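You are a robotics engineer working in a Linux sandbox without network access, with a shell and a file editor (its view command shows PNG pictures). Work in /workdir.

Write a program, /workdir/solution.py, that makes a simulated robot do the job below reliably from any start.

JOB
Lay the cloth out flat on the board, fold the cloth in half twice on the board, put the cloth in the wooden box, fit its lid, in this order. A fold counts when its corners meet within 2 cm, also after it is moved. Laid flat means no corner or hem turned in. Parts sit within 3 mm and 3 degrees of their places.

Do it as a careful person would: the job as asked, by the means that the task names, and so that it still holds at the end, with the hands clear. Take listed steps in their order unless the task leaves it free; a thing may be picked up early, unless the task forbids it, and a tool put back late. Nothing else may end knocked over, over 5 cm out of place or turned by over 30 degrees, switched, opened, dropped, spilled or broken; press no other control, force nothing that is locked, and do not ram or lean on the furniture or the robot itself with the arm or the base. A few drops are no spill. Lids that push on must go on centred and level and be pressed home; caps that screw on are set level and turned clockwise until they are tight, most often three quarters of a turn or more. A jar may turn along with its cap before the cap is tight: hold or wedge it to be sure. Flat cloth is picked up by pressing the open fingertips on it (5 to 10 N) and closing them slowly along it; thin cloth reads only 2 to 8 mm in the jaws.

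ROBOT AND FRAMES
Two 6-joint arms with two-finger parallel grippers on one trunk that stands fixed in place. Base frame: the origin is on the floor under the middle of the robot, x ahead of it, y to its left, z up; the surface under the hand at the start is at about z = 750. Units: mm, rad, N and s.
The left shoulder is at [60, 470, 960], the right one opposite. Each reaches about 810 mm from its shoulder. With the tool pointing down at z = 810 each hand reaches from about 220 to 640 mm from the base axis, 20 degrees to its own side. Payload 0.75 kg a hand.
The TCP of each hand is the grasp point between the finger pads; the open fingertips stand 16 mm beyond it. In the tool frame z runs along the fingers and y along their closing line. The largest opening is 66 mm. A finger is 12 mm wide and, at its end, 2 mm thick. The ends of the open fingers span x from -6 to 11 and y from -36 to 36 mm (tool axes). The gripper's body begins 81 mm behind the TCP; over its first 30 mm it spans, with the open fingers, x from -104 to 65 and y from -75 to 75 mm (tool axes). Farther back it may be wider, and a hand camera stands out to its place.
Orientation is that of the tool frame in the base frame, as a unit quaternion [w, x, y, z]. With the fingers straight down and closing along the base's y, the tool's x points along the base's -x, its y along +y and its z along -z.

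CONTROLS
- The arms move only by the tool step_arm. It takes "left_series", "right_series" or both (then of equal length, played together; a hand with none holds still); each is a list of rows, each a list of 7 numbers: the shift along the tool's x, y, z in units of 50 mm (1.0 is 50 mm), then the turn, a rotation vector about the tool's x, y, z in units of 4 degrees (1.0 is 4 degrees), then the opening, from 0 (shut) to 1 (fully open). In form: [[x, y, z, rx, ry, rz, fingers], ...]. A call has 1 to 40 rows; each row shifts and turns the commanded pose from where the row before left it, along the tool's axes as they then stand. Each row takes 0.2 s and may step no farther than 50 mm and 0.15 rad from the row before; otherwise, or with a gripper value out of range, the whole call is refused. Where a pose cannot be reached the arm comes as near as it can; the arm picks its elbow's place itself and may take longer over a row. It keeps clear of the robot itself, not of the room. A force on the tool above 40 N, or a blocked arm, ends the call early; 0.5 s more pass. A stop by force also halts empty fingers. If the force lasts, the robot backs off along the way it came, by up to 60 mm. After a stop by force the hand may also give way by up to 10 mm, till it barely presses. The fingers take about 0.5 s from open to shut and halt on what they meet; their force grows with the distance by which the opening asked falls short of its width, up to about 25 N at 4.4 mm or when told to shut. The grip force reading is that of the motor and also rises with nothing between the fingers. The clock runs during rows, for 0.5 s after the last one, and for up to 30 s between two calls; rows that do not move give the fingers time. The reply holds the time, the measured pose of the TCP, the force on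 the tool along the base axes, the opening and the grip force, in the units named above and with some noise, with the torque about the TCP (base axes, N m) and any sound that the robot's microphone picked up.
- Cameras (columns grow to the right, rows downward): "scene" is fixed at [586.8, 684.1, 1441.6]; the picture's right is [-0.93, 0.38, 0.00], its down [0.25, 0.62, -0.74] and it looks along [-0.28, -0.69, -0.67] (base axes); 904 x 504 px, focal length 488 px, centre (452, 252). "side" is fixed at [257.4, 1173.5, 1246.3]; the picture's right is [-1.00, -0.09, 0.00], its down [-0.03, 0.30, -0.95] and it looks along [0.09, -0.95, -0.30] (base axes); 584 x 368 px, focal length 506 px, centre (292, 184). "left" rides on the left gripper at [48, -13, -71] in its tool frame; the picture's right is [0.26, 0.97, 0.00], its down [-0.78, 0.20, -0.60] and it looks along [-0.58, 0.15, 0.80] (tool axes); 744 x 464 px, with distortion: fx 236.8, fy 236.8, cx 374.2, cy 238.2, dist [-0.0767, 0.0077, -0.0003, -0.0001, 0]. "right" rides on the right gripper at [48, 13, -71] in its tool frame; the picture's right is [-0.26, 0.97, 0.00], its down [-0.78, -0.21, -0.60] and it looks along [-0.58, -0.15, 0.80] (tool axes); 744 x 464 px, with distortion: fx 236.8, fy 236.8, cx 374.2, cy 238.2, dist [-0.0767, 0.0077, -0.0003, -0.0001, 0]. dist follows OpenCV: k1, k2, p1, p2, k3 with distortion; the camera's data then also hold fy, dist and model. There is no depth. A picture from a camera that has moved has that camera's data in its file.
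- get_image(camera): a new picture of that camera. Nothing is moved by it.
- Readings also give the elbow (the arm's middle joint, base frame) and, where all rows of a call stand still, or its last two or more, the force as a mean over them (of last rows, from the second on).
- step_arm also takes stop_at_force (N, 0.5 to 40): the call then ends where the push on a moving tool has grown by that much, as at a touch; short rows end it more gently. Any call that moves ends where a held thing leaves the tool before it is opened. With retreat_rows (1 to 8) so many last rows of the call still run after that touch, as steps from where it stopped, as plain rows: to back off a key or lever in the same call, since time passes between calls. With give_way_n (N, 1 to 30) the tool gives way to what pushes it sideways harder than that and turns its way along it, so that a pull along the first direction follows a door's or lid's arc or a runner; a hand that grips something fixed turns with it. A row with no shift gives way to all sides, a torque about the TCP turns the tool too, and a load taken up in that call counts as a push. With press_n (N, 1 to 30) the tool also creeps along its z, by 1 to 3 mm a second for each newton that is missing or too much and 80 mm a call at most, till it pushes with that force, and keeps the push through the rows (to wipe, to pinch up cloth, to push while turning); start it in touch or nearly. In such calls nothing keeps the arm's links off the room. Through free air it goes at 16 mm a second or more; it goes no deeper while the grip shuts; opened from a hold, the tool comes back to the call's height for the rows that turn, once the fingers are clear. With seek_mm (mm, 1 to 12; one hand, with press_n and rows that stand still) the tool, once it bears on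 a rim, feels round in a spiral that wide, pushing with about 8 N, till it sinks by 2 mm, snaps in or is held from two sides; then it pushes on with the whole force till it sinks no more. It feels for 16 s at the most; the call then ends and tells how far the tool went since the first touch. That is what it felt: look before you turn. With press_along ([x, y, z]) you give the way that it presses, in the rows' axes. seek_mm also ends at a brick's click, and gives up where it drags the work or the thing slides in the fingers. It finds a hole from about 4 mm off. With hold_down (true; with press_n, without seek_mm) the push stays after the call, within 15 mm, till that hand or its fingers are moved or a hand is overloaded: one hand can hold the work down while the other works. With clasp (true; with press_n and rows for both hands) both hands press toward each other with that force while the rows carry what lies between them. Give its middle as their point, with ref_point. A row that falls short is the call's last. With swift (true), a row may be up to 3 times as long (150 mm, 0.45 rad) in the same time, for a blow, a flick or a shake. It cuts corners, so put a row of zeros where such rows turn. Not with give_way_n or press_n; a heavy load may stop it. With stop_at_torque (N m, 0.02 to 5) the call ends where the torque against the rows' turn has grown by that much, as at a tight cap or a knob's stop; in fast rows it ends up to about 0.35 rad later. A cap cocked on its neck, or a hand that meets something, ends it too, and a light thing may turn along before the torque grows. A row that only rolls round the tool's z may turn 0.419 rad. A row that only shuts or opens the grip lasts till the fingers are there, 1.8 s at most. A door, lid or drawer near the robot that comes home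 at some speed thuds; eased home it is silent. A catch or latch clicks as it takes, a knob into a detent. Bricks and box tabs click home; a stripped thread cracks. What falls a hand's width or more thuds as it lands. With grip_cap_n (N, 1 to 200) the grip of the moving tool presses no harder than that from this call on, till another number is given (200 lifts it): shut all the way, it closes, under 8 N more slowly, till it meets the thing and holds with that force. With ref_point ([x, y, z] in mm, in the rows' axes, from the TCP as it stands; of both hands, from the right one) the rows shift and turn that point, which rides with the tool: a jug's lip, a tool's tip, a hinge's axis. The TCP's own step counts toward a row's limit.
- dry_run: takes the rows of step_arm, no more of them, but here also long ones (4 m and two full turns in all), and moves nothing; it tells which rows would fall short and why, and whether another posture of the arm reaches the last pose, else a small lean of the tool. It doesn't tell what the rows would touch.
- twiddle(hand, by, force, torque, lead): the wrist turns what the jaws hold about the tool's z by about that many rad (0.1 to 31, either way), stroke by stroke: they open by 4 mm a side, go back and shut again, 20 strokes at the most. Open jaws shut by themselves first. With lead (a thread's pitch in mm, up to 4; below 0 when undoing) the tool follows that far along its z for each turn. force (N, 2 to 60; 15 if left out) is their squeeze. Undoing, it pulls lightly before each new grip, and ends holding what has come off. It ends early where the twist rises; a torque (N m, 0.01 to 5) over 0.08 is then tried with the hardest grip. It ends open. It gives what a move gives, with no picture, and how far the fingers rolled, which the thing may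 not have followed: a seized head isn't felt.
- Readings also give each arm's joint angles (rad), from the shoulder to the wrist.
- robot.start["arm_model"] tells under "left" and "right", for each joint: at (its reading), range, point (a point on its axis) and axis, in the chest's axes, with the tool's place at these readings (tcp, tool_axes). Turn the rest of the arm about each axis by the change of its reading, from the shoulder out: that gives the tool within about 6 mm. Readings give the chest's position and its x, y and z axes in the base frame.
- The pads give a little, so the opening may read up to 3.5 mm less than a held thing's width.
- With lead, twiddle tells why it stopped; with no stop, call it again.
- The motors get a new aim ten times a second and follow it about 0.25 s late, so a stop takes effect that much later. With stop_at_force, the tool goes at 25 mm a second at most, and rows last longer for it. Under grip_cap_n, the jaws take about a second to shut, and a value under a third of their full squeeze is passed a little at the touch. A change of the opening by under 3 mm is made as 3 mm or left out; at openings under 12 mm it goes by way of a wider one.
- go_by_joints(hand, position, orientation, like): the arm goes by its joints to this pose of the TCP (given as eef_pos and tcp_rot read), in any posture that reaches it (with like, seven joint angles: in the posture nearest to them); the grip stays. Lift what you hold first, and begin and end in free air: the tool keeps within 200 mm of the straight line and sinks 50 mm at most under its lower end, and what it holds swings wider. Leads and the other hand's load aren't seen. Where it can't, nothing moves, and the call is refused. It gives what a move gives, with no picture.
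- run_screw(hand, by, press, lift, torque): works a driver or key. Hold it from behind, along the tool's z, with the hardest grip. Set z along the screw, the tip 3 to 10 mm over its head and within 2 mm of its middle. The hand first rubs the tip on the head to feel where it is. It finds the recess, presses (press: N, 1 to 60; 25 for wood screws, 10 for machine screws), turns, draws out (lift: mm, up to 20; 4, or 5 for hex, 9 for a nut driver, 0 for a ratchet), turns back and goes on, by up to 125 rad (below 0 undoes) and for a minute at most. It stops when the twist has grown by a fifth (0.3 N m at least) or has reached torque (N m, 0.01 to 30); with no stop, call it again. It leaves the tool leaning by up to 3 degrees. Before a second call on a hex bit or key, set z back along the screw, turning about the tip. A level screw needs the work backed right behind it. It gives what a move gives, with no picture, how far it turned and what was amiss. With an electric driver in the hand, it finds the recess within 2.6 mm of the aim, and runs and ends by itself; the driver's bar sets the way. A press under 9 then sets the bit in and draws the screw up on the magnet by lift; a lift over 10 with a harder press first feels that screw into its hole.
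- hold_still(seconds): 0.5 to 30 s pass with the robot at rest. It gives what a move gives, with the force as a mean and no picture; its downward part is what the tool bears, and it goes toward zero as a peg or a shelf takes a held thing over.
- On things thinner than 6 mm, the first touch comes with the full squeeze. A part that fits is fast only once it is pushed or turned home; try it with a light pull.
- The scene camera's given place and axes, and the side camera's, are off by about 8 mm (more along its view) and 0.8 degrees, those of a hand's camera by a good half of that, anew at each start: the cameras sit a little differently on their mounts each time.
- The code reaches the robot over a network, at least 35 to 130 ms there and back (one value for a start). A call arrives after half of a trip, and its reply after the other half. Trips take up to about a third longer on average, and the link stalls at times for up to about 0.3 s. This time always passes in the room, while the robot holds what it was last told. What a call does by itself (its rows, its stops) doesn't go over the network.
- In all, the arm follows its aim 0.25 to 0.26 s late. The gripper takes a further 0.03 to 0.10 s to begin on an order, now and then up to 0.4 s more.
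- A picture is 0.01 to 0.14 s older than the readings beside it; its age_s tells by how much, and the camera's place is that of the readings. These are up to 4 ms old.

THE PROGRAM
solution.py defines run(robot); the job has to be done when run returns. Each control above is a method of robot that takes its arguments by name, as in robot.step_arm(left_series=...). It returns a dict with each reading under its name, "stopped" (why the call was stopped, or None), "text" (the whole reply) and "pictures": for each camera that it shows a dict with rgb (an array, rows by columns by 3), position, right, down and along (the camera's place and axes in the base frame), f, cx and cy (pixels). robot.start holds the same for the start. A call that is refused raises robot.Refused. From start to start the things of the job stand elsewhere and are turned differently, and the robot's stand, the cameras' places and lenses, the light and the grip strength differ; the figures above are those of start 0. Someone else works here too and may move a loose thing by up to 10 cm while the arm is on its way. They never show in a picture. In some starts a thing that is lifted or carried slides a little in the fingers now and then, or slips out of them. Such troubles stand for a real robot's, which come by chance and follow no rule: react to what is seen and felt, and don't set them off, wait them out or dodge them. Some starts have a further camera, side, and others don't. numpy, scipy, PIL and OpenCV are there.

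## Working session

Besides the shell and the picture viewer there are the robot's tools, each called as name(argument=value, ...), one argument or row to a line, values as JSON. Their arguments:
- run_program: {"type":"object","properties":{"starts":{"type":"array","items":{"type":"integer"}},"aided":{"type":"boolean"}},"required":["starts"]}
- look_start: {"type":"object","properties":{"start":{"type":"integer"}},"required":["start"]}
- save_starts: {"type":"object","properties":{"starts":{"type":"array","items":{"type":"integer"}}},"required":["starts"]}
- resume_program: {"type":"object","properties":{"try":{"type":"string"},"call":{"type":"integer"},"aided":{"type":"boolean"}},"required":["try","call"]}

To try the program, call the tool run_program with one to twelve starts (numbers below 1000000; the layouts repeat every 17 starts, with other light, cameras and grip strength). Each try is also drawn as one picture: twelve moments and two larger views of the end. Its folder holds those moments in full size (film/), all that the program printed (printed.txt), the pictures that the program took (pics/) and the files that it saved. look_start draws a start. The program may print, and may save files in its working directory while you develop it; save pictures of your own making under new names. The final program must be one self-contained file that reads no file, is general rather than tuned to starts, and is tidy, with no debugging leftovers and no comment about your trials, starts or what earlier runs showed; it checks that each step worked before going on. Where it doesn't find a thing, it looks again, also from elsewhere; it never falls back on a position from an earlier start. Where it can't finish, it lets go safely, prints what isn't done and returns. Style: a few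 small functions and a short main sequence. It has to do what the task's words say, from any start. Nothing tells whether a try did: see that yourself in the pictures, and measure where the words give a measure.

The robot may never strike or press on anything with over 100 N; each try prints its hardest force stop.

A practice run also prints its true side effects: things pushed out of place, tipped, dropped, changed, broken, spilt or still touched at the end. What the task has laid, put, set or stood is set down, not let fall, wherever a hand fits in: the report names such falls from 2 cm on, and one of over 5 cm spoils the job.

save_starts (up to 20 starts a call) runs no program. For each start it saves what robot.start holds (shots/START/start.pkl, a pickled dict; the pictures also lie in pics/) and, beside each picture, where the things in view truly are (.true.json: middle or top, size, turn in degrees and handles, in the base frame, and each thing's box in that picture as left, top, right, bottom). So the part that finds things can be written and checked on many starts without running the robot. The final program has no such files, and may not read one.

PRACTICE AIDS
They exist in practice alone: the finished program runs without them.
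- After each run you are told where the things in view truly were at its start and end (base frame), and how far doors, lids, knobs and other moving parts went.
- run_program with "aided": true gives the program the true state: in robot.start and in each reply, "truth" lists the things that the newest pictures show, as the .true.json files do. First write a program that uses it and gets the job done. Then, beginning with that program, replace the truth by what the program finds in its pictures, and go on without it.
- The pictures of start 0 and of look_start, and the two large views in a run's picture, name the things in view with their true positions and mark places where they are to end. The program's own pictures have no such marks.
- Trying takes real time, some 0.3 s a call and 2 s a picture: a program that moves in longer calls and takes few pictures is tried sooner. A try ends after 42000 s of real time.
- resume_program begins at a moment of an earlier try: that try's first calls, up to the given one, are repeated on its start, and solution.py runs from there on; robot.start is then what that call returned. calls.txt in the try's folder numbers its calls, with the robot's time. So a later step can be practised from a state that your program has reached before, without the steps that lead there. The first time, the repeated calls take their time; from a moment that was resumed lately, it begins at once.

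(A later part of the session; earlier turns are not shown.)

```bash
cd /workdir && cat src/c_*.py src/d_*.py src/e_*.py
```

```text
# ---------------------------------------------------------------- pictures

def camera_axes(picture):
    axes = np.column_stack([picture[key] for key in ("right", "down", "along")])
    return Rotation.from_matrix(axes).as_matrix()


def developed(picture):
    return dict(picture, smooth=cv2.GaussianBlur(picture["rgb"].astype(np.float32), (0, 0), .7) + 4)


def warmth(colours):
    """Clearly positive on wood and on the board, clearly negative on the blue table."""
    return np.log(colours[..., 0] / colours[..., 2])


class View:
    """A picture with the place, axes and lens of its camera."""

    def __init__(self, picture, place, axes, lens_error=(0, 0, 0), fingers=-np.outer(UP, [1, 1, 1])):
        self.image, self.place, self.axes, self.fingers = picture["smooth"], place, axes, fingers
        self.focal = np.array([picture["f"], picture.get("fy", picture["f"])]) * (1 + lens_error[0])
        self.middle = np.array([picture["cx"], picture["cy"]]) - .5 + lens_error[1:]
        self.distortion = np.array(picture.get("dist", np.zeros(5)), float)

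    def pixels(self, points):
        seen = (points - self.place) @ self.axes
        x, y = np.moveaxis(seen[..., :2] / np.maximum(seen[..., 2:], 1.0), -1, 0)
        k1, k2, p1, p2, k3 = self.distortion
        r2 = np.minimum(x * x + y * y, 9)
        scale = 1 + r2 * (k1 + r2 * (k2 + r2 * k3)) + 2 * (p1 * y + p2 * x) * (r2 < 9)
        return np.stack([x * scale + p2 * r2, y * scale + p1 * r2], -1) * self.focal + self.middle

    def colours(self, pixels):
        """Colours at a 2-D array of pixels; black outside the picture."""
        pixels = np.clip(pixels, -9, 4000).astype(np.float32)
        return cv2.remap(self.image, pixels, None, cv2.INTER_LINEAR, borderValue=(4, 4, 4))

    def shows(self, points):
        """Whether points are in the picture, and before the open fingers or between them."""
        pixels = self.pixels(points)
        inside = (pixels > 2) & (pixels < np.array(self.image.shape[1::-1]) - 3)
        free = (points - self.place) @ self.fingers > 0
        return inside.all(-1) & (free[..., 0] | free[..., 1:].all(-1))


def slab_outline(square, size, height, eye):
    """Points on the outline of a square slab as seen from eye, and the outline's direction there."""
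    points, ways = [], []
    for out in (heading(square.yaw + k * QUARTER) for k in range(4)):
        middle, way = square.centre + out * size / 2, np.cross(UP, out)
        middle = middle - UP * height * ((eye - middle) @ out > 0)
        points += [middle + way * size * share for share in np.linspace(-.46, .46, 24)]
        ways += [way] * 24
    return np.array(points), np.array(ways)


def find_edges(view, points, ways, reach):
    """Where brown first gives way to blue across an expected outline: found, pixels, normals."""
    pixels = view.pixels(points)
    along = view.pixels(points + ways) - pixels
    normals = along[:, ::-1] * [-1, 1] / (length(along)[:, None] + 1e-9)
    offsets = np.arange(-reach - 3, reach + 3.1, .5)
    colours = view.colours(pixels[:, None] + offsets[:, None] * normals[:, None])
    warm, tint = warmth(colours), colours[..., 0] - colours[..., 2]
    crossing = (warm[:, :-12] > .3) & (warm[:, 12:] < -.17)
    crossing &= np.arange(crossing.shape[1]) < crossing.argmax(1)[:, None] + 12
    fall = (tint[:, 4:-8] - tint[:, 8:-4]) * crossing
    first = fall.argmax(1)
    profile = np.take_along_axis(tint, first[:, None] + np.arange(13), 1)
    brown = np.clip((profile - profile[:, -1:]) / (profile[:, :1] - profile[:, -1:] + 1e-6), 0, 1)
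    shift = offsets[first] + (brown.sum(1) - .5) / 2
    return fall.max(1) > 3, pixels + shift[:, None] * normals, normals


def fit_outlines(model, size, reaches, extra=lambda: ()):
    """Fit the size unknowns of model, which gives (view, points, ways) for each picture.

    The unknowns are in units of their expected spread. Gives them and the edge points that agree.
    """
    def misses(x):
        return np.concatenate([((view.pixels(points) - pixels) * normals).sum(1)[found]
                               for (view, points, _), (found, pixels, normals) in zip(model(x), edges)])

    def cost(x):
        miss = misses(x) * 8 / reach
        return np.r_[np.sign(miss) * np.sqrt(np.log1p(miss ** 2)), extra(), x]

    x = np.zeros(size)
    for reach in reaches:
        edges = [find_edges(*outline, reach) for outline in model(x)]
        x = least_squares(cost, x, max_nfev=12).x
    return x, int((abs(misses(x)) < 1.5).sum())


def ground(centre, yaw, half, pitch):
    """A level grid of points; its first index runs along yaw and its second to the left of that."""
    line = np.arange(-half, half + 1, pitch, dtype=float)
    return centre + line[:, None, None] * heading(yaw) + line[:, None] * heading(yaw + QUARTER)


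def find_square(view, around, half, size, allowed=lambda points: True):
    """The square of this size that is most brown within and most blue around, and its score."""
    best, inner = (-np.inf, None), int(size / 5) | 1
    for yaw in np.arange(0, 90, 3) * DEG:
        points = ground(around, yaw, half, 5)
        colours = view.colours(view.pixels(points))
        brown = (warmth(colours) > .3) & (colours[..., 0] > 1.12 * colours[..., 1]) & allowed(points)
        blue = (warmth(colours) < -.17).astype(float)
        rim = [ndimage.uniform_filter(blue, n) * n * n for n in (inner + 6, inner)]
        score = ndimage.uniform_filter(brown - blue, inner) + .5 * (rim[0] - rim[1]) / (12 * inner + 36)
        if score.max() > best[0]:
            best = score.max(), Square(points.reshape(-1, 3)[score.argmax()], yaw)
    return best


def fingertip_pixels(views, expected):
    """The inner end of each open finger: the peak of what stays colourless in all these pictures."""
    colour = np.mean([np.ptp(view.image, axis=2) for view in views], 0)
    parts = ndimage.label(colour < .45 * np.median(colour[:150]))[0]
    across = (expected[1] - expected[0]) / length(expected[1] - expected[0])
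    found = []
    for (column, row), inward in zip(expected.astype(int) - 45, (across, -across)):
        window = parts[row:row + 90, column:column + 90]
        finger = np.argwhere(window == np.bincount(window.ravel(), minlength=2)[1:].argmax() + 1)[:, ::-1]
        if not len(finger):
            return None
        found.append(finger[(finger @ (across[::-1] * [1, -1] + .7 * inward)).argmax()] + (column, row))
    return np.array(found)


# ---------------------------------------------------------------- moving

class Rig:
    """The robot: moves both arms together and takes pictures."""

    def __init__(self, robot):
        self.robot = robot
        self.arms = self.left, self.right = [Arm(name, robot.start) for name in ("left", "right")]
        self.scene_error, self.board = np.zeros(6), None

    def picture(self, camera):
        return developed(self.robot.get_image(camera=camera)["pictures"][camera])

    def scene(self, picture=None):
        picture = picture or self.picture("scene")
        return View(picture, picture["position"] + self.scene_error[:3],
                    turn(self.scene_error[3:]) @ camera_axes(picture))

    def look(self, arm):
        return arm.view(self.picture(arm.name))

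    def read(self, reading):
        for arm in (self.left, self.right):
            arm.read(reading)
        return reading["stopped"]

    def anchor(self, arm):
        """Rows count from the commanded pose: make that the pose at which the hand stands."""
        arm.aim = arm.joints + arm.lag(arm.joints, 0)
        tip, rot = arm.forward(arm.aim)
        like = np.insert(arm.aim * np.where([1, 0, 0, 1, 0, 1], -arm.side, 1), 2, 0)
        try:
            self.read(self.robot.go_by_joints(
                hand=arm.name, position=(tip - rot[:, 2] * FINGER).tolist(), like=like.tolist(),
                orientation=np.roll(Rotation.from_matrix(rot).as_quat(), 1).tolist()))
        except self.robot.Refused as refusal:
            print("going on from the pose as read:", refusal)

    def move(self, paths, speed=220.0, tries=3, **options):
        """Take each hand along its steps, all in time with each other."""
        loaded = [arm for arm in paths if arm.holding and all(not step.opening for step in paths[arm])]
        for arm, steps in paths.items():
            if any(step.tip is not None and np.isnan(arm.solve(*step[:2])).any() for step in steps):
                raise Trouble(f"the way is out of the {arm.name} hand's reach")
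            if arm.aim is None:
                self.anchor(arm)
        rows = {arm: [] for arm in paths}
        for steps in zip_longest(*paths.values(), fillvalue=Step()):
            count = max(arm.rows_needed(step, speed) for arm, step in zip(paths, steps))
            for arm, step in zip(paths, steps):
                rows[arm] += arm.rows_to(step, count)
        for first in range(0, len(rows[arm]), 40):
            series = {arm.name + "_series": rows[arm][first:first + 40] for arm in paths}
            stopped = self.read(self.robot.step_arm(**series, **options))
            if stopped:
                break
        if not stopped and not options and any(abs(arm.planned - arm.joints).max() > 3 * DEG for arm in paths):
            stopped = "a hand fell short"
        if stopped or options:
            for arm in paths:
                arm.aim, arm.goal = None, Step(*arm.pose())
        if not all(arm.holding for arm in loaded):
            raise Trouble("a hand lost its hold")
        if stopped:
            # The stop for a lost load also comes when only a loose layer of cloth leaves the fingers.
            if tries == 1 or not ("left the tool" in stopped or "fell short" in stopped):
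                raise Trouble(stopped)
            passed = np.argmin([length(step.tip - arm.goal.tip) for step in paths[arm] if step.tip is not None] or 0)
            self.move({arm: steps[passed:] for arm, steps in paths.items()}, speed, tries - 1)

    def carry(self, *targets, speed=200.0, **options):
        """Take the hands through these targets as if a bar joined them."""
        arms = list(targets[0])
        paths = {arm: [] for arm in arms}
        for start, end in zip([{arm: arm.goal for arm in arms}, *targets], targets):
            tips = np.array([[target[arm].tip for arm in arms] for target in (start, end)])
            middles = tips.mean(1)
            spokes = tips - middles[:, None]
            swing = wrap(bearing(spokes[1, 0]) - bearing(spokes[0, 0]))
            for share in np.linspace(0, 1, int(length(tips[1] - tips[0]).max() / 60) + 2)[1:]:
                for arm, first, last in zip(arms, *spokes):
                    spoke = turn(UP * swing * share) @ mix(first, turn(-UP * swing) @ last, share)
                    rot = start[arm].rot @ turn(turn_between(start[arm].rot, end[arm].rot) * share)
                    paths[arm].append(arm.step_to(mix(*middles, share) + spoke, rot))
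        self.move(paths, speed, **options)

    def press(self, holds, force, openings, slide=0.0, **options):
        """Press down while the fingers go through these openings; open hands slide apart by so much a row."""
        series = {arm.name + "_series": [
            [0, slide / 50 * arm.side * np.sign(hold.rot[1, 1] * opening), 0, 0, 0, 0, min(opening, hold.opening or 1)]
            for opening in openings] for arm, hold in holds.items()}
        along = -np.mean([arm.pose()[1][2] for arm in holds], 0)
        stopped = self.read(self.robot.step_arm(**series, press_n=force, press_along=along.tolist(), **options))
        for arm, rows in zip(holds, series.values()):
            arm.aim, arm.goal, arm.opening = None, Step(*arm.pose()), rows[-1][6]
        return stopped

    def feel_board(self, arms):
        """Correct the height of hands whose fingertips are pressed on the board."""
        for arm in arms:
            if off_centre(self.board, arm.goal.tip) < BOARD / 2 - 20:
                arm.error[8] += np.clip(self.board.centre[2] + 1.5 - arm.goal.tip[2], -5, 5) / 2

    def rise(self, arm):
        """A step straight up, clear of what stands on the table."""
        return arm.step_to(arm.goal.tip + UP * max(self.board.centre[2] + 120 - arm.goal.tip[2], 0), arm.goal.rot)

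    def park(self, arms):
        """Take these hands out of the way, each to its own side."""
        if arms:
            self.move({arm: [self.rise(arm), arm.step_to(arm.shoulder + [300, 60 * arm.side, 70], pointing(0))]
                       for arm in arms})

    def grip(self, arms, opening):
        self.move({arm: [Step(opening=opening)] for arm in arms})


def calibrate(rig):
    """Find the board, and fit the errors of the arms and cameras to its edges seen from many sides."""
    scene = rig.picture("scene")
    score, rough = find_square(rig.scene(scene), np.array([400.0, -150.0, 746.0]), 850, BOARD)
    if score < .7:
        raise Trouble("the board is not in view")
    rough = Square(rough.centre, wrap(rough.yaw + 20 * DEG, QUARTER) - 20 * DEG)
    rig.arms = [arm for arm in rig.arms if length(rough.centre - arm.shoulder) < 900]
    shots = []
    for ahead, out, up, yaw, lean in ((-60, 230, 260, 30, -10), (-90, 190, 150, -10, -5), (0, 330, 230, 85, 5),
                                      (90, 270, 190, 130, 5), (40, 200, 290, 80, -5)):
        rig.move({arm: [arm.step_to(place_on(rough, ahead, out * arm.side, up),
                                    pointing(rough.yaw - yaw * DEG * arm.side, lean * DEG), 1.0), Step(), Step()]
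                  for arm in rig.arms})
        shots += [(arm, rig.picture(arm.name), arm.joints) for arm in rig.arms]

    def finger_ends(arm):
        picture, joints = next(shot[1:] for shot in shots if shot[0] is arm)
        tip, rot = arm.pose(joints)
        return arm.view(picture, joints).pixels(tip + np.array([[8, -33.4, 0], [8, 33.4, 0]]) @ rot.T)

    def finger_misses():
        return 2 * np.ravel([finger_ends(arm) - seen for arm, seen in ends.items() if seen is not None])

    def model(x):
        rig.board = Square(rough.centre + x[:3] * 25, rough.yaw + x[3] * 3 * DEG)
        rig.scene_error = x[4:10] * np.repeat([10, .8 * DEG], 3)
        for arm, error in zip(rig.arms, x[10:].reshape(len(rig.arms), -1)):
            arm.error = error * Arm.SPREAD
        views = [rig.scene(scene)] + [arm.view(picture, joints) for arm, picture, joints in shots]
        return [(view, *slab_outline(rig.board, BOARD, BOARD_HEIGHT, view.place)) for view in views]

    ends = {arm: fingertip_pixels([arm.view(*shot[1:]) for shot in shots if shot[0] is arm], finger_ends(arm))
            for arm in rig.arms}
    x, agreeing = fit_outlines(model, 10 + len(Arm.SPREAD) * len(rig.arms), (45, 25, 10, 4), finger_misses)
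    model(x)
    if agreeing < 25 * len(shots):
        raise Trouble("the cameras do not agree on the board")


# ---------------------------------------------------------------- seeing the cloth

class Cloth:
    """The cloth as seen from above: a level grid with its footprint."""

    PITCH = 2.0

    def __init__(self, views, around, board, half=300):
        self.points = ground(np.r_[around[:2], board.centre[2] + 2], 0, half, self.PITCH)
        shown = np.array([view.shows(self.points) for view in views])
        colours = np.array([view.colours(view.pixels(self.points)) for view in views])
        pale = np.array([self.pale(view, seen, board) for view, seen in zip(views, colours)])
        allowed = (self.points[..., 0] > 150) | (abs(self.points[..., 1]) > 680)
        allowed &= (abs((self.points - board.centre) @ turn(UP * board.yaw)) < (280, 590, 9)).all(-1)
        parts = ndimage.label(ndimage.binary_opening(
            (pale | ~shown).all(0) & pale.any(0) & allowed, np.ones((3, 3))))[0]
        largest = parts == np.bincount(parts.ravel(), minlength=2)[1:].argmax() + 1
        self.mask = ndimage.binary_fill_holes(ndimage.binary_closing(largest, np.ones((3, 3))))
        self.whole = ndimage.binary_erosion(shown.any(0), iterations=3)[self.mask].all()
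        self.cells = self.points[self.mask]
        self.share = len(self.cells) * (self.PITCH / CLOTH) ** 2

    @staticmethod
    def pale(view, colours, board):
        """Which colours are neither blue like the table nor as dark or as yellow as the board."""
        brown = view.colours(view.pixels(ground(*board, BOARD / 2 - 6, 6)))
        brown = brown[(warmth(brown) > .33) & (brown[..., 0] > np.maximum(1.17 * brown[..., 1], 70))]
        _, board_green, board_blue = np.median(brown, 0) if len(brown) > 200 else (130, 100, 75)
        green, blue = colours[..., 1], colours[..., 2]
        warm = warmth(colours) > -.12
        bright = blue > np.maximum(1.25 * board_blue, .58 * ndimage.maximum_filter(blue * warm, 7))
        return ndimage.binary_closing(warm & bright & (green / blue < .96 * board_green / board_blue))

    def at(self, layer, points):
        cells = (np.asarray(points) - self.points[0, 0])[..., :2] / self.PITCH
        return ndimage.map_coordinates(layer.astype(float), np.moveaxis(cells, -1, 0), order=1)

    def corner(self, first, second):
        """Where the edges meet that face these two ways."""
        inner = self.cells[(self.cells @ (first + second)).argmax()] - 32 * (first + second)
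        steps, band = np.arange(.5, 60)[:, None, None], np.arange(-20, 21, 4)[:, None]
        return inner + sum(way * np.median(self.at(self.mask, inner + steps * way + band * other).sum(0))
                           for way, other in permutations((first, second)))

    def frame(self, near):
        """The rectangle around the cloth: its middle, its yaw nearest to near, and its two sizes."""
        middle, sizes, angle = cv2.minAreaRect(self.cells[:, :2].astype(np.float32))
        quarters = round((near - angle * DEG) / QUARTER)
        return np.r_[middle, self.cells[0, 2]], angle * DEG + quarters * QUARTER, np.roll(sizes, quarters)

    def outer_corners(self, near):
        """The corners of the cloth as a rectangle: far left, near left, near right and far right."""
        way, across, _ = turn(UP * self.frame(near)[1]).T
        return np.array([self.corner(way * out, across * side) for out, side in ((1, 1), (-1, 1), (-1, -1), (1, -1))])

    def tip(self, toward):
        """The tip of the outline that comes nearest to a place."""
        place = self.cells[length(self.cells - toward).argmin()]
        return Corner(place, bearing(self.cells[length(self.cells - place) < 45].mean(0) - place))

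    def square_corners(self):
        """The places where the outline is most like a right angle, the best first."""
        line = np.arange(-21, 70, self.PITCH)
        wedge, found = np.float32(np.minimum.outer(line, line) > 0), []
        for yaw in np.arange(0, 360, 4) * DEG:
            points = ground(self.cells.mean(0), yaw, 300, self.PITCH)
            misfit = cv2.matchTemplate(np.float32(self.at(self.mask, points)), wedge, cv2.TM_SQDIFF) / wedge.size
            found += [Corner(points[i + 10:i + 12, j + 10:j + 12].mean((0, 1)), yaw + QUARTER / 2, misfit[i, j])
                      for i, j in np.argwhere((misfit == ndimage.minimum_filter(misfit, 31)) & (misfit < .14))]
        found.sort(key=lambda corner: corner.misfit)
        return [corner for k, corner in enumerate(found)
                if all(length(corner.place - better.place) > 50 for better in found[:k])]


class Hanging:
    """The lower end of the hanging cloth: the space that hides the backdrop in all these level views."""

    def __init__(self, views, backdrops, hook):
        points = np.array([ground(np.r_[hook[:2], views[0].place[2] + up], 0, 111, 3) for up in range(-66, 130, 3)])
        inside = np.all([self.hides(*pair, points.reshape(len(points), -1, 3)) for pair in zip(views, backdrops)], 0)
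        parts = ndimage.label(inside.reshape(points.shape[:3]), np.ones((3, 3, 3)))[0]
        self.cells = points[parts == np.bincount(parts.ravel(), minlength=2)[1:].argmax() + 1]
        if len(self.cells) < 300:
            raise Trouble("no cloth hangs from the hand")
        self.tip = self.cells[self.cells[:, 2] < self.cells[2, 2] + 5].mean(0)
        angles = np.array([bearing(self.tip - view.place) for view in views])
        self.widths = np.array([np.ptp(self.section(33) @ heading(angle + QUARTER)) for angle in angles])
        self.yaw = min(product(np.arange(0, 180, 4) * DEG, (55, 70, 90)), key=lambda guess: length(
            np.hypot(np.sin(guess[0] - angles) * guess[1], 12) - self.widths))[0]

    @staticmethod
    def hides(view, backdrop, points):
        now, before = (np.log(each.colours(each.pixels(points - view.place + each.place)) + 10)
                       for each in (view, backdrop))
        change = now - before - np.median((now - before)[view.shows(points) & (before[..., 1] > before[..., 2] + .2)
                                                         & (abs((now - before) @ (1, -1.5, .5)) < .05)], 0)
        return (abs(change @ (1, -1.5, .5)) > .09) | (abs(change[..., 1]) > .35)

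    def section(self, up):
        """The cells that lie this high above the tip."""
        off = abs(self.cells[:, 2] - self.tip[2] - up)
        return self.cells[off < off.min() + 4]


def level_views(rig, arm):
    """Pictures of the space under the other hand's hook, from three sides."""
    views = []
    for angle, yaw in ((94, 94), (72, 82), (50, 86)):
        rot = sideways(arm, yaw, 90, 4)
        eye = arm.hook * (X - Y) + UP * 955 - heading(-arm.side * angle * DEG) * 245
        rig.move({arm: [arm.step_to(eye - rot @ arm.mount[0], rot, .2), Step()]})
        views.append(rig.look(arm))
    return views


def watch(rig, holder, arm):
    end = Hanging(level_views(rig, arm), arm.backdrops, holder.hook)
    SAY('watch', (end.tip - holder.goal.tip).round(), round(wrap(-arm.side * end.yaw / DEG - 90, 180) + 90), end.widths.round(), 'err', rig.robot.nearest(end.tip))
    return end


def lookout(arm, centre):
    """A pose from which this hand's camera sees the surroundings of centre, clear of the fingers."""
    for back, off in product(range(190, 600, 50), (90, 75, 60, 45)):
        yaw, lean = -arm.side * off * DEG, np.arctan2(back + 160, 440) - 22 * DEG
        tip, rot = centre - heading(yaw) * back + UP * 370, pointing(yaw, lean) @ turn(UP * arm.side * 10 * DEG)
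        if arm.reaches(tip, rot):
            return Step(tip, rot, 1.0)
    raise Trouble(f"the {arm.name} hand cannot look at {np.round(centre)}")


def survey(rig, centre):
    """Lift the hands and take a picture of centre with each of them."""
    if any(arm.holding for arm in rig.arms):
        let_go(rig)
    rig.move({arm: [rig.rise(arm), lookout(arm, centre), Step()] for arm in rig.arms})
    return [rig.look(arm) for arm in rig.arms]


def find_cloth(rig, expected):
    """Look for the cloth where it is expected, then all along the table."""
    for centre in (expected, *(place_on(rig.board, 0, left) for left in (0, 360, -250))):
        for _ in range(2):
            cloth = Cloth(survey(rig, centre), centre, rig.board)
            if cloth.share < .07:
                break
            if cloth.whole:
                return cloth
            centre = cloth.cells.mean(0)
        else:
            return cloth
    raise Trouble("the cloth is not in view")
```

```bash
cd /workdir && cat src/f_*.py src/g_*.py
```

```text
# ---------------------------------------------------------------- spreading the cloth

def work_place(rig, ahead=32, aside=28):
    """A place at most so far from the middle of the board, drawn toward where both hands reach best."""
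    toward = (np.array([420.0, 0, 0]) - rig.board.centre) @ turn(UP * rig.board.yaw)
    return place_on(rig.board, np.clip(toward[0], -ahead, ahead), np.clip(toward[1], -aside, aside))


def apart(holds):
    """Whether two hands at these poses keep off each other."""
    (first, first_rot, _), (second, second_rot, _) = holds.values()
    way = heading(bearing(second - first))
    body = np.vstack([Arm.BODY, [(side * 45, 0, -HAND) for side in (1, -1)]])
    return (body @ first_rot.T @ way).max() - (body @ second_rot.T @ way).min() + 20 < length(second - first)


def pinch(rig, holds, force=7, slide=0.0):
    """Press the open fingertips down and close them slowly on the cloth. Gives where they were pressed."""
    if not all(holds.values()):
        raise Trouble("the cloth is out of reach")
    rig.park([arm for arm in rig.arms if arm not in holds and not arm.holding])
    rig.move({arm: [arm.step_to(hold.tip + UP * 110, *hold[1:])] for arm, hold in holds.items()}, tries=1)
    pressed = {}
    for tilt in (0, 1.5 * DEG, -1.5 * DEG):
        rig.move({arm: [Step(hold.tip + UP * up, hold.rot @ turn(X * tilt)) for up in (50, 20, 7)]
                  for arm, hold in holds.items()}, 130)
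        rig.press(holds, force, [1.0] * 8)
        rig.feel_board(holds)
        pressed.update({arm: Step(arm.goal.tip, hold.rot) for arm, hold in holds.items()})
        widest = max(hold.opening for hold in holds.values())
        stopped = rig.press(holds, force, [*np.arange(widest - .06, .17, -.06), 0.0, 0.0], slide, grip_cap_n=22)
        for squeeze in (23, 24):
            if stopped or min(arm.squeeze for arm in holds) < 12:
                stopped = rig.press(holds, min(force, 8), [0.0] * 3, grip_cap_n=squeeze)
        holds = {arm: Step(*hold[:2], min(hold.opening + .12, 1)) for arm, hold in holds.items() if not arm.holding}
        if not holds:
            return pressed
        rig.move({arm: [arm.step_to(arm.goal.tip + UP * 30, hold.rot), Step(opening=hold.opening)]
                  for arm, hold in holds.items()})
    raise Trouble("the fingers did not catch the cloth")


def let_go(rig):
    """Lower what hangs in the hands to the board, and open them."""
    loaded = [arm for arm in rig.arms if arm.holding and arm.goal.tip[2] > rig.board.centre[2] + 40]
    if loaded:
        arm = max(loaded, key=lambda arm: arm.goal.tip[2])
        others = [other for other in rig.arms if other is not arm]
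        with suppress(Trouble):
            rig.grip(others, 1.0)
            rig.park(others)
            rig.move({arm: [arm.step_to(work_place(rig) + Y * arm.side * aside + UP * up, sideways(arm, 45, 20))
                            for aside, up in ((-50, 330), (0, 170), (80, 15))]})
    rig.grip(rig.arms, 1.0)


def lay_down(rig, ends, way, drop):
    """Trail the hanging cloth onto the board along way, till the hands are at ends."""
    path = [shifted(ends, (UP * up - way * back) * drop) for back, up in (
        (1.2, 1.1), (1.18, 1.0), (.97, .88), (.54, .54), (.28, .18), (.17, .04), (0, 0))]
    rig.carry(path[0])
    rig.carry(*path[1:], speed=160)


def tip_hold(arm, tip):
    """A pose with the fingers astride a tip, or as nearly so as the arm reaches; or None."""
    place = tip.place + heading(tip.inward) * 21
    outward = bearing(place - arm.shoulder)
    facing = outward + wrap(tip.inward - outward, np.pi)
    return arm.level_step(place, facing, 1.0, 20) or arm.level_step(place, facing, .8, 90)


def corner_hold(arm, corner, way, across=17):
    """A pose with both fingers on a corner, closing along the hem that runs most nearly this way; or None."""
    other, hem = sorted((heading(corner.inward + sign * QUARTER / 2) for sign in (1, -1)), key=way.dot)
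    tip = corner.place + hem * 37 + other * across
    outward = bearing(tip - arm.shoulder) / 2
    return arm.level_step(tip, outward + wrap(bearing(other) - outward, np.pi), .73, 20)


def turned(hold, tip, angle):
    """The pose of a hold, moved to tip and turned by this angle, or as far as suits the wrist."""
    return Step(tip, pointing(np.clip(wrap(bearing(hold.rot[:, 1]) - QUARTER) + angle, -1.6, 1.6)))


def hang(rig, holder, *postures):
    """Hold the cloth high over the table. A posture tells how the hand faces and how far it is below its hook."""
    rig.move({holder: [holder.step_to(holder.hook - UP * lower, sideways(holder, yaw, 84 - lower / 6))
                       for yaw, lower in postures] + [Step()] * 4})


def turn_edge_on(rig, holder, arm):
    """Turn and lower the hanging cloth till a hem of its lowest corner faces the free hand. Gives that end."""
    posture = np.array([45.0, 0.0])
    for last in (False, False, True):
        try:
            end = watch(rig, holder, arm)
            yaw = wrap(posture[0] + arm.side * end.yaw / DEG + 48, 180) + 37
            wanted = np.clip([yaw, posture[1] + end.tip[2] - 945], (-9, 0), (103, 150))
        except Trouble:
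            if posture[1] or last:
                raise
            wanted = posture + (0, 120)
        if last or (abs(wanted - posture) < (20, 45)).all():
            return end
        hang(rig, holder, *np.linspace(posture, wanted, 7)[1:])
        SAY('turned', wanted.round())
        posture = wanted


def bite(rig, arm, end, up, beyond, roll, opening, force):
    """Close the fingers on both faces of a hanging corner, this far above its tip and beyond its middle."""
    rot = sideways(arm, 90 + np.clip(wrap(-arm.side * end.yaw / DEG - 90, 180), -13, 20), 88, roll)
    tip = end.tip + UP * up + rot[:, 2] * beyond
    tip += rot[:, 1] * np.clip((end.section(up).mean(0) - tip) @ rot[:, 1], -22, 22)
    rig.move({arm: [arm.step_to(tip, rot, 1.0, beyond + 130)]})
    rig.move({arm: [arm.step_to(tip, rot, 1.0, back) for back in (60, 0)]}, 120)
    rig.robot.both(('at',), [arm])
    rig.grip([arm], .3)
    rig.move({arm: [Step(opening=opening), Step(), Step()]}, grip_cap_n=force)
    rig.robot.both(('bit', arm.width, arm.squeeze, -rig.robot.nearest(arm.goal.tip) @ rot), [arm])


def comb(rig, arm, end):
    """Draw the lowest corner through the lightly shut fingers, which opens whatever is turned in."""
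    bite(rig, arm, end, 48, 30, 0, .025, 2)
    tip, rot, _ = arm.goal
    lowest = max(tip[2] - 115, rig.board.centre[2] + 90)
    rig.move({arm: [arm.step_to(np.r_[tip[:2], z], rot) for z in np.linspace(tip[2], lowest, 4)[1:]]}, 60)
    SAY('combed', arm.width, arm.squeeze, (arm.pose()[0] - tip).round())
    rig.move({arm: [Step(opening=1.0), arm.step_to(arm.goal.tip + UP * 40, rot, 1.0, 140)]})


def bring_level(rig, postures):
    """Bring the upper and the lower hand to one height, each by way of two sideways postures."""
    upper, lower = postures
    spoke = Y * min(length(upper.goal.tip - lower.goal.tip) - 40, 300) / 2
    rig.move({arm: [arm.step_to(np.array([400, 0, 1080]) + turn(X * tilt * upper.side) @ spoke * arm.side,
                                sideways(arm, *angles)) for tilt, angles in zip((.7, 0), postures[arm])]
              for arm in postures}, 150)


def hand_over(rig, holder, arm):
    """Leave the cloth to the lower hand, which hangs it up again."""
    bring_level(rig, {holder: ((70, 70), (90, 60)), arm: ((90, 88, 135), (90, 80, 60))})
    rig.grip([holder], 1.0)
    rig.move({holder: [holder.step_to(holder.goal.tip, holder.goal.rot, 1.0, 70),
                       holder.step_to(np.array([380, holder.side * 130, 1000.0]), sideways(holder, 92, 80))],
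              arm: [arm.step_to(np.array([400, arm.side * 140, 1160.0]), sideways(arm, 80, 75))]}, 150)
    hang(rig, arm, (45, 0))


def first_tip(rig, cloth):
    """A hand and the squarest tip of the crumpled cloth that it reaches, or else the one nearest to the board."""
    places = [corner.place for corner in cloth.square_corners() if corner.place[1] > rig.board.centre[1] - BOARD / 2]
    for tip in map(cloth.tip, [*places, cloth.cells.mean(0) + Y * 500, work_place(rig)]):
        for arm in sorted(rig.arms, key=lambda arm: -arm.side * tip.place[1]):
            if tip_hold(arm, tip):
                return arm, tip
    raise Trouble("the cloth is out of reach")


def open_up(rig, holder, tip):
    """Hang the cloth by a tip, comb out two opposite corners and lay it down in one slant fold.

    The fold runs from one of them to the hem beside the other, and so leaves both ends of a hem uncovered.
    """
    for arm in rig.arms:
        if not arm.backdrops:
            rig.park(rig.arms)
            arm.backdrops = level_views(rig, arm)
    arm = rig.arms[holder is rig.left]
    pinch(rig, {holder: tip_hold(holder, tip)})
    SAY('pinched', holder.name, holder.width, rig.robot.nearest(holder.goal.tip))
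    rig.carry({holder: Step(mix(holder.goal.tip, work_place(rig), .3) + UP * 280, holder.goal.rot)})
    hang(rig, holder, (45, 0))
    for count in range(3):
        end = turn_edge_on(rig, holder, arm)
        comb(rig, arm, end)
        end = watch(rig, holder, arm)
        if count and length(end.tip - holder.goal.tip) > 370:
            break
        bite(rig, arm, end, 24, 12, 180, 0.0, 10)
        if arm.holding:
            hand_over(rig, holder, arm)
            holder, arm = arm, holder
    bite(rig, arm, end, 72, -33, 180, 0.0, 10)
    if not arm.holding:
        raise Trouble("the fingers missed the hem")
    span, middle = length(holder.goal.tip - arm.goal.tip), work_place(rig) * (Y + UP) + [285, -36 * arm.side, 20]
    bring_level(rig, {holder: ((15, 55, 50), (-90, 0)), arm: ((85, 50, 180), (-90, 0))})
    rig.robot.both('level')
    lay_down(rig, {hand: Step(middle + Y * hand.side * span / 2, sideways(hand, -90, 0)) for hand in rig.arms}, -X, 250)
    rig.robot.both('laid')
    rig.grip(rig.arms, 1.0)


def hem_holds(rig, cloth):
    """Holds on both ends of one hem that lies uncovered, and the length that it lacks; or None."""
    def rating(pair):
        return sum(corner.misfit + .03 * np.cos(corner.inward) for corner in pair)

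    corners = [corner for corner in cloth.square_corners() if corner.misfit < .08]
    for left, right in sorted(permutations(corners, 2), key=rating):
        hem = left.place - right.place
        way, angles = hem / length(hem), wrap(np.array([right.inward, left.inward + np.pi]) - bearing(hem))
        if 265 < length(hem) < 335 and way[1] > -.1 and angles.prod() < 0 and abs(abs(angles) - .8).max() < .45:
            holds = {rig.left: corner_hold(rig.left, left, -way), rig.right: corner_hold(rig.right, right, way)}
            if all(holds.values()) and apart(holds):
                return holds, CLOTH - length(hem)
    return None


def lay_flat(rig, cloth, holds, lack):
    """Hang the cloth by both ends of a hem, trail it onto the board and draw the pinched ridges out."""
    hem = holds[rig.left].tip - holds[rig.right].tip
    way, across, _ = turn(UP * rig.board.yaw).T
    way = way * np.sign(np.cross(hem, cloth.cells.mean(0) - holds[rig.right].tip)[2])
    pinch(rig, holds, slide=-2.0)
    span = length(rig.left.goal.tip - rig.right.goal.tip) + lack - 6
    SAY('pinched pair', [(a.width, np.sort(length(rig.robot.corners() - a.goal.tip))[:2].round()) for a in holds], round(lack), round(span), int(way[0] > 0))
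    ends = {arm: turned(hold, work_place(rig) - X * 6 + way * 138 + across * arm.side * span / 2 + UP * 8,
                        bearing(across) - bearing(hem)) for arm, hold in holds.items()}
    rig.carry(shifted(holds, UP * 200 + (cloth.cells.mean(0) - holds[rig.right].tip - hem / 2) / 2))
    lay_down(rig, ends, way, 285)
    rig.press(ends, 3, [0.0] * 6 + [*np.linspace(.2, .6, 7)], slide=4.0)


def stroke(rig, corners, height):
    """Sweep the shut fingers at this height from inside the cloth out over these corners."""
    ends = {arm: arm.level_step(corner.place - heading(corner.inward) * 10, -arm.side * 20 * DEG, .1, 40)
            for arm, corner in corners.items()}
    if all(ends.values()):
        rig.move({arm: [rig.rise(arm)] for arm in corners})
        for speed, path in ((220, ((80, 110), (80, 30))), (60, ((80, height), (40, height), (0, height), (0, 40)))):
            rig.move({arm: [arm.step_to(end.tip + heading(corners[arm].inward) * inside + UP * up, *end[1:])
                            for inside, up in path] for arm, end in ends.items()}, speed)


def lies_flat(cloth, board):
    """Whether the cloth is a full square with four sharp corners, all on the board."""
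    corners = cloth.outer_corners(board.yaw)
    sides = length(corners - np.roll(corners, 1, 0))
    blunt = max(length(cloth.cells - corner).min() for corner in corners)
    SAY('flat?', round(cloth.share, 2), sides.round(), round(blunt, 1), int(off_centre(board, corners).max()), [round(float(c.misfit), 3) for c in cloth.square_corners()[:5]])
    return cloth.share > .95 and sides.min() > CLOTH - 15 and blunt < 9 and off_centre(board, corners).max() < BOARD / 2 - 4


def spread(rig):
    """Open the cloth up and lay it down till it lies flat on the board."""
    place = place_on(rig.board, 0, 300)
    for _ in range(P['rounds']):
        with recovering(rig):
            cloth, place = find_cloth(rig, place), work_place(rig)
            if lies_flat(cloth, rig.board):
                return cloth
            hem = hem_holds(rig, cloth)
            if hem:
                lay_flat(rig, cloth, *hem)
            else:
                open_up(rig, *first_tip(rig, cloth))
    raise Trouble("the cloth does not come to lie flat")


@contextmanager
def recovering(rig):
    """Report trouble, let go safely and carry on."""
    try:
        yield
    except (Trouble, rig.robot.Refused) as trouble:
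        SAY('TROUBLE', [arm.width for arm in rig.arms])
        print(trouble)
        with suppress(Trouble, rig.robot.Refused):
            let_go(rig)


# ---------------------------------------------------------------- folding

def take_edge(rig, cloth, out, bite, insets, lean, opening, force):
    """Pinch both ends of the far (out 1) or the near (out -1) edge, a finger of each hand beside the cloth."""
    way, across, _ = turn(UP * cloth.frame(rig.board.yaw)[1]).T
    holds = {}
    for arm, inset in zip(rig.arms, insets):
        side = across * arm.side
        tip = cloth.corner(way * out, side) - way * out * bite - side * inset
        holds[arm] = arm.level_step(tip, bearing(-side), opening, least=lean)
    if not all(holds.values()):
        raise Trouble("the edge of the cloth is out of reach")
    pressed = pinch(rig, holds, force)
    rig.robot.both(('pinched', [pressed[arm].tip - holds[arm].tip for arm in holds]))
    return holds, {arm: (pressed[arm].tip - hold.tip) * (X + Y) for arm, hold in holds.items()}, way, across


def lower_corner(rig, arm, way):
    """The near corner of the cloth's lower half, as the camera of the hand that carries the upper half sees it."""
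    side = np.cross(UP, way) * arm.side
    part = Cloth([rig.look(arm)], arm.goal.tip - way * 118, rig.board, 100)
    if part.share < .01:
        raise Trouble("the lower half of the cloth is not in view")
    SAY('lower', part.corner(-way, side))
    return Corner(part.corner(-way, side), bearing(way - side))


def first_fold(rig, cloth):
    """Hang the cloth by its near edge, lay its lower half down and bring the edge back over that."""
    holds, drift, way, across = take_edge(rig, cloth, -1, 14, (14, 14), 9, .66, 8)
    span = length(rig.left.goal.tip - rig.right.goal.tip)
    middle = {arm: Step(work_place(rig) + across * arm.side * span / 2, hold.rot) for arm, hold in holds.items()}
    rig.carry(shifted(holds, UP * 120), shifted(middle, UP * 324 - way * 160))
    rig.carry(*(shifted(middle, way * ahead + UP * up) for ahead, up in (
        (-145, 284), (-60, 250), (20, 200), (90, 140), (150, 75), (110, 85), (60, 92), (-15, 68))), speed=130)
    lower = {arm: lower_corner(rig, arm, way) for arm in holds}
    ends = {arm: Step(lower[arm].place - across * arm.side * 14 + drift[arm], hold.rot) for arm, hold in holds.items()}
    rig.carry(*(shifted(ends, way * short + UP * up) for short, up in ((46, 40), (29, 20), (26, 10))), speed=60)
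    rig.robot.both('laid')
    rig.grip(holds, 1.0)
    rig.robot.both('open')
    stroke(rig, lower, 5)


def slide_strip(rig, cloth, goal):
    """Press on both ends of the folded cloth and slide it to goal, with the fold on the left."""
    middle, yaw, sizes = cloth.frame(rig.board.yaw)
    yaw += QUARTER * (sizes[0] > sizes[1])

    goal = goal + (goal - middle) * min(18 / length(goal - middle), 1)

    def ends(centre, yaw, up):
        return {arm: Step(centre + turn(UP * yaw) @ [0, arm.side * 112, up], pointing(yaw + facing, lean * DEG))
                for arm, facing, lean in zip(rig.arms, (-QUARTER, 0), (5, 20))}

    rig.move({arm: [arm.step_to(*step[:2], 1.0)] for arm, step in ends(middle, yaw, 110).items()})
    rig.carry(ends(middle, yaw, 16), speed=130)
    rig.press(ends(middle, yaw, 0), 6, [1.0] * 10)
    rig.carry(*(ends(mix(middle, goal, min(share * 2.5, 1)), mix(yaw, QUARTER, share), 2)
                for share in (.2, .4, .6, .8, 1)), speed=60, press_n=6)


def crease(rig, cloth):
    """Press the first fold flat, so that its two layers keep together."""
    way, across, _ = turn(UP * cloth.frame(rig.board.yaw)[1]).T
    near, far = (cloth.corner(way * out, across) - across * 6 for out in (-1, 1))
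    rig.park([rig.right])
    rig.move({rig.left: [rig.left.step_to(mix(near, far, share) + UP * up, pointing(bearing(-across), 15 * DEG), 1.0)
                         for share in (.135, .237, .446, .554, .763, .865) for up in (45, 15, -9, -9, 45)]}, 150)


def second_fold(rig, cloth):
    """Carry the far end of the strip over to its near end, and smooth the corners down."""
    holds, drift, way, across = take_edge(rig, cloth, 1, 18, (20, 14), 30, .72, 12)
    rig.carry(*(shifted(holds, UP * up - way * back) for back, up in ((30, 35), (72, 75), (127, 90), (185, 65))),
              speed=120)
    end = lower_corner(rig, rig.right, way).place + across * 14 + drift[rig.right] * (Y - X)
    ends = shifted(holds, end - holds[rig.right].tip)
    rig.carry(shifted(ends, way * 46 + UP * 28), speed=120)
    rig.robot.both('laid')
    rig.grip(holds, 1.0)
    rig.carry(shifted(ends, way * 46 + UP * 70))
    rig.robot.both('open')
    rig.grip(holds, .1)
    rig.carry(*(shifted(ends, way * short + UP * up) for short, up in (
        (75, 70), (75, 13), (30, 11), (-12, 8), (-12, 35), (10, 35), (10, 14))), speed=60)
    rig.robot.both('stroked')
    rig.press(holds, 6, [.1] * 8)
```

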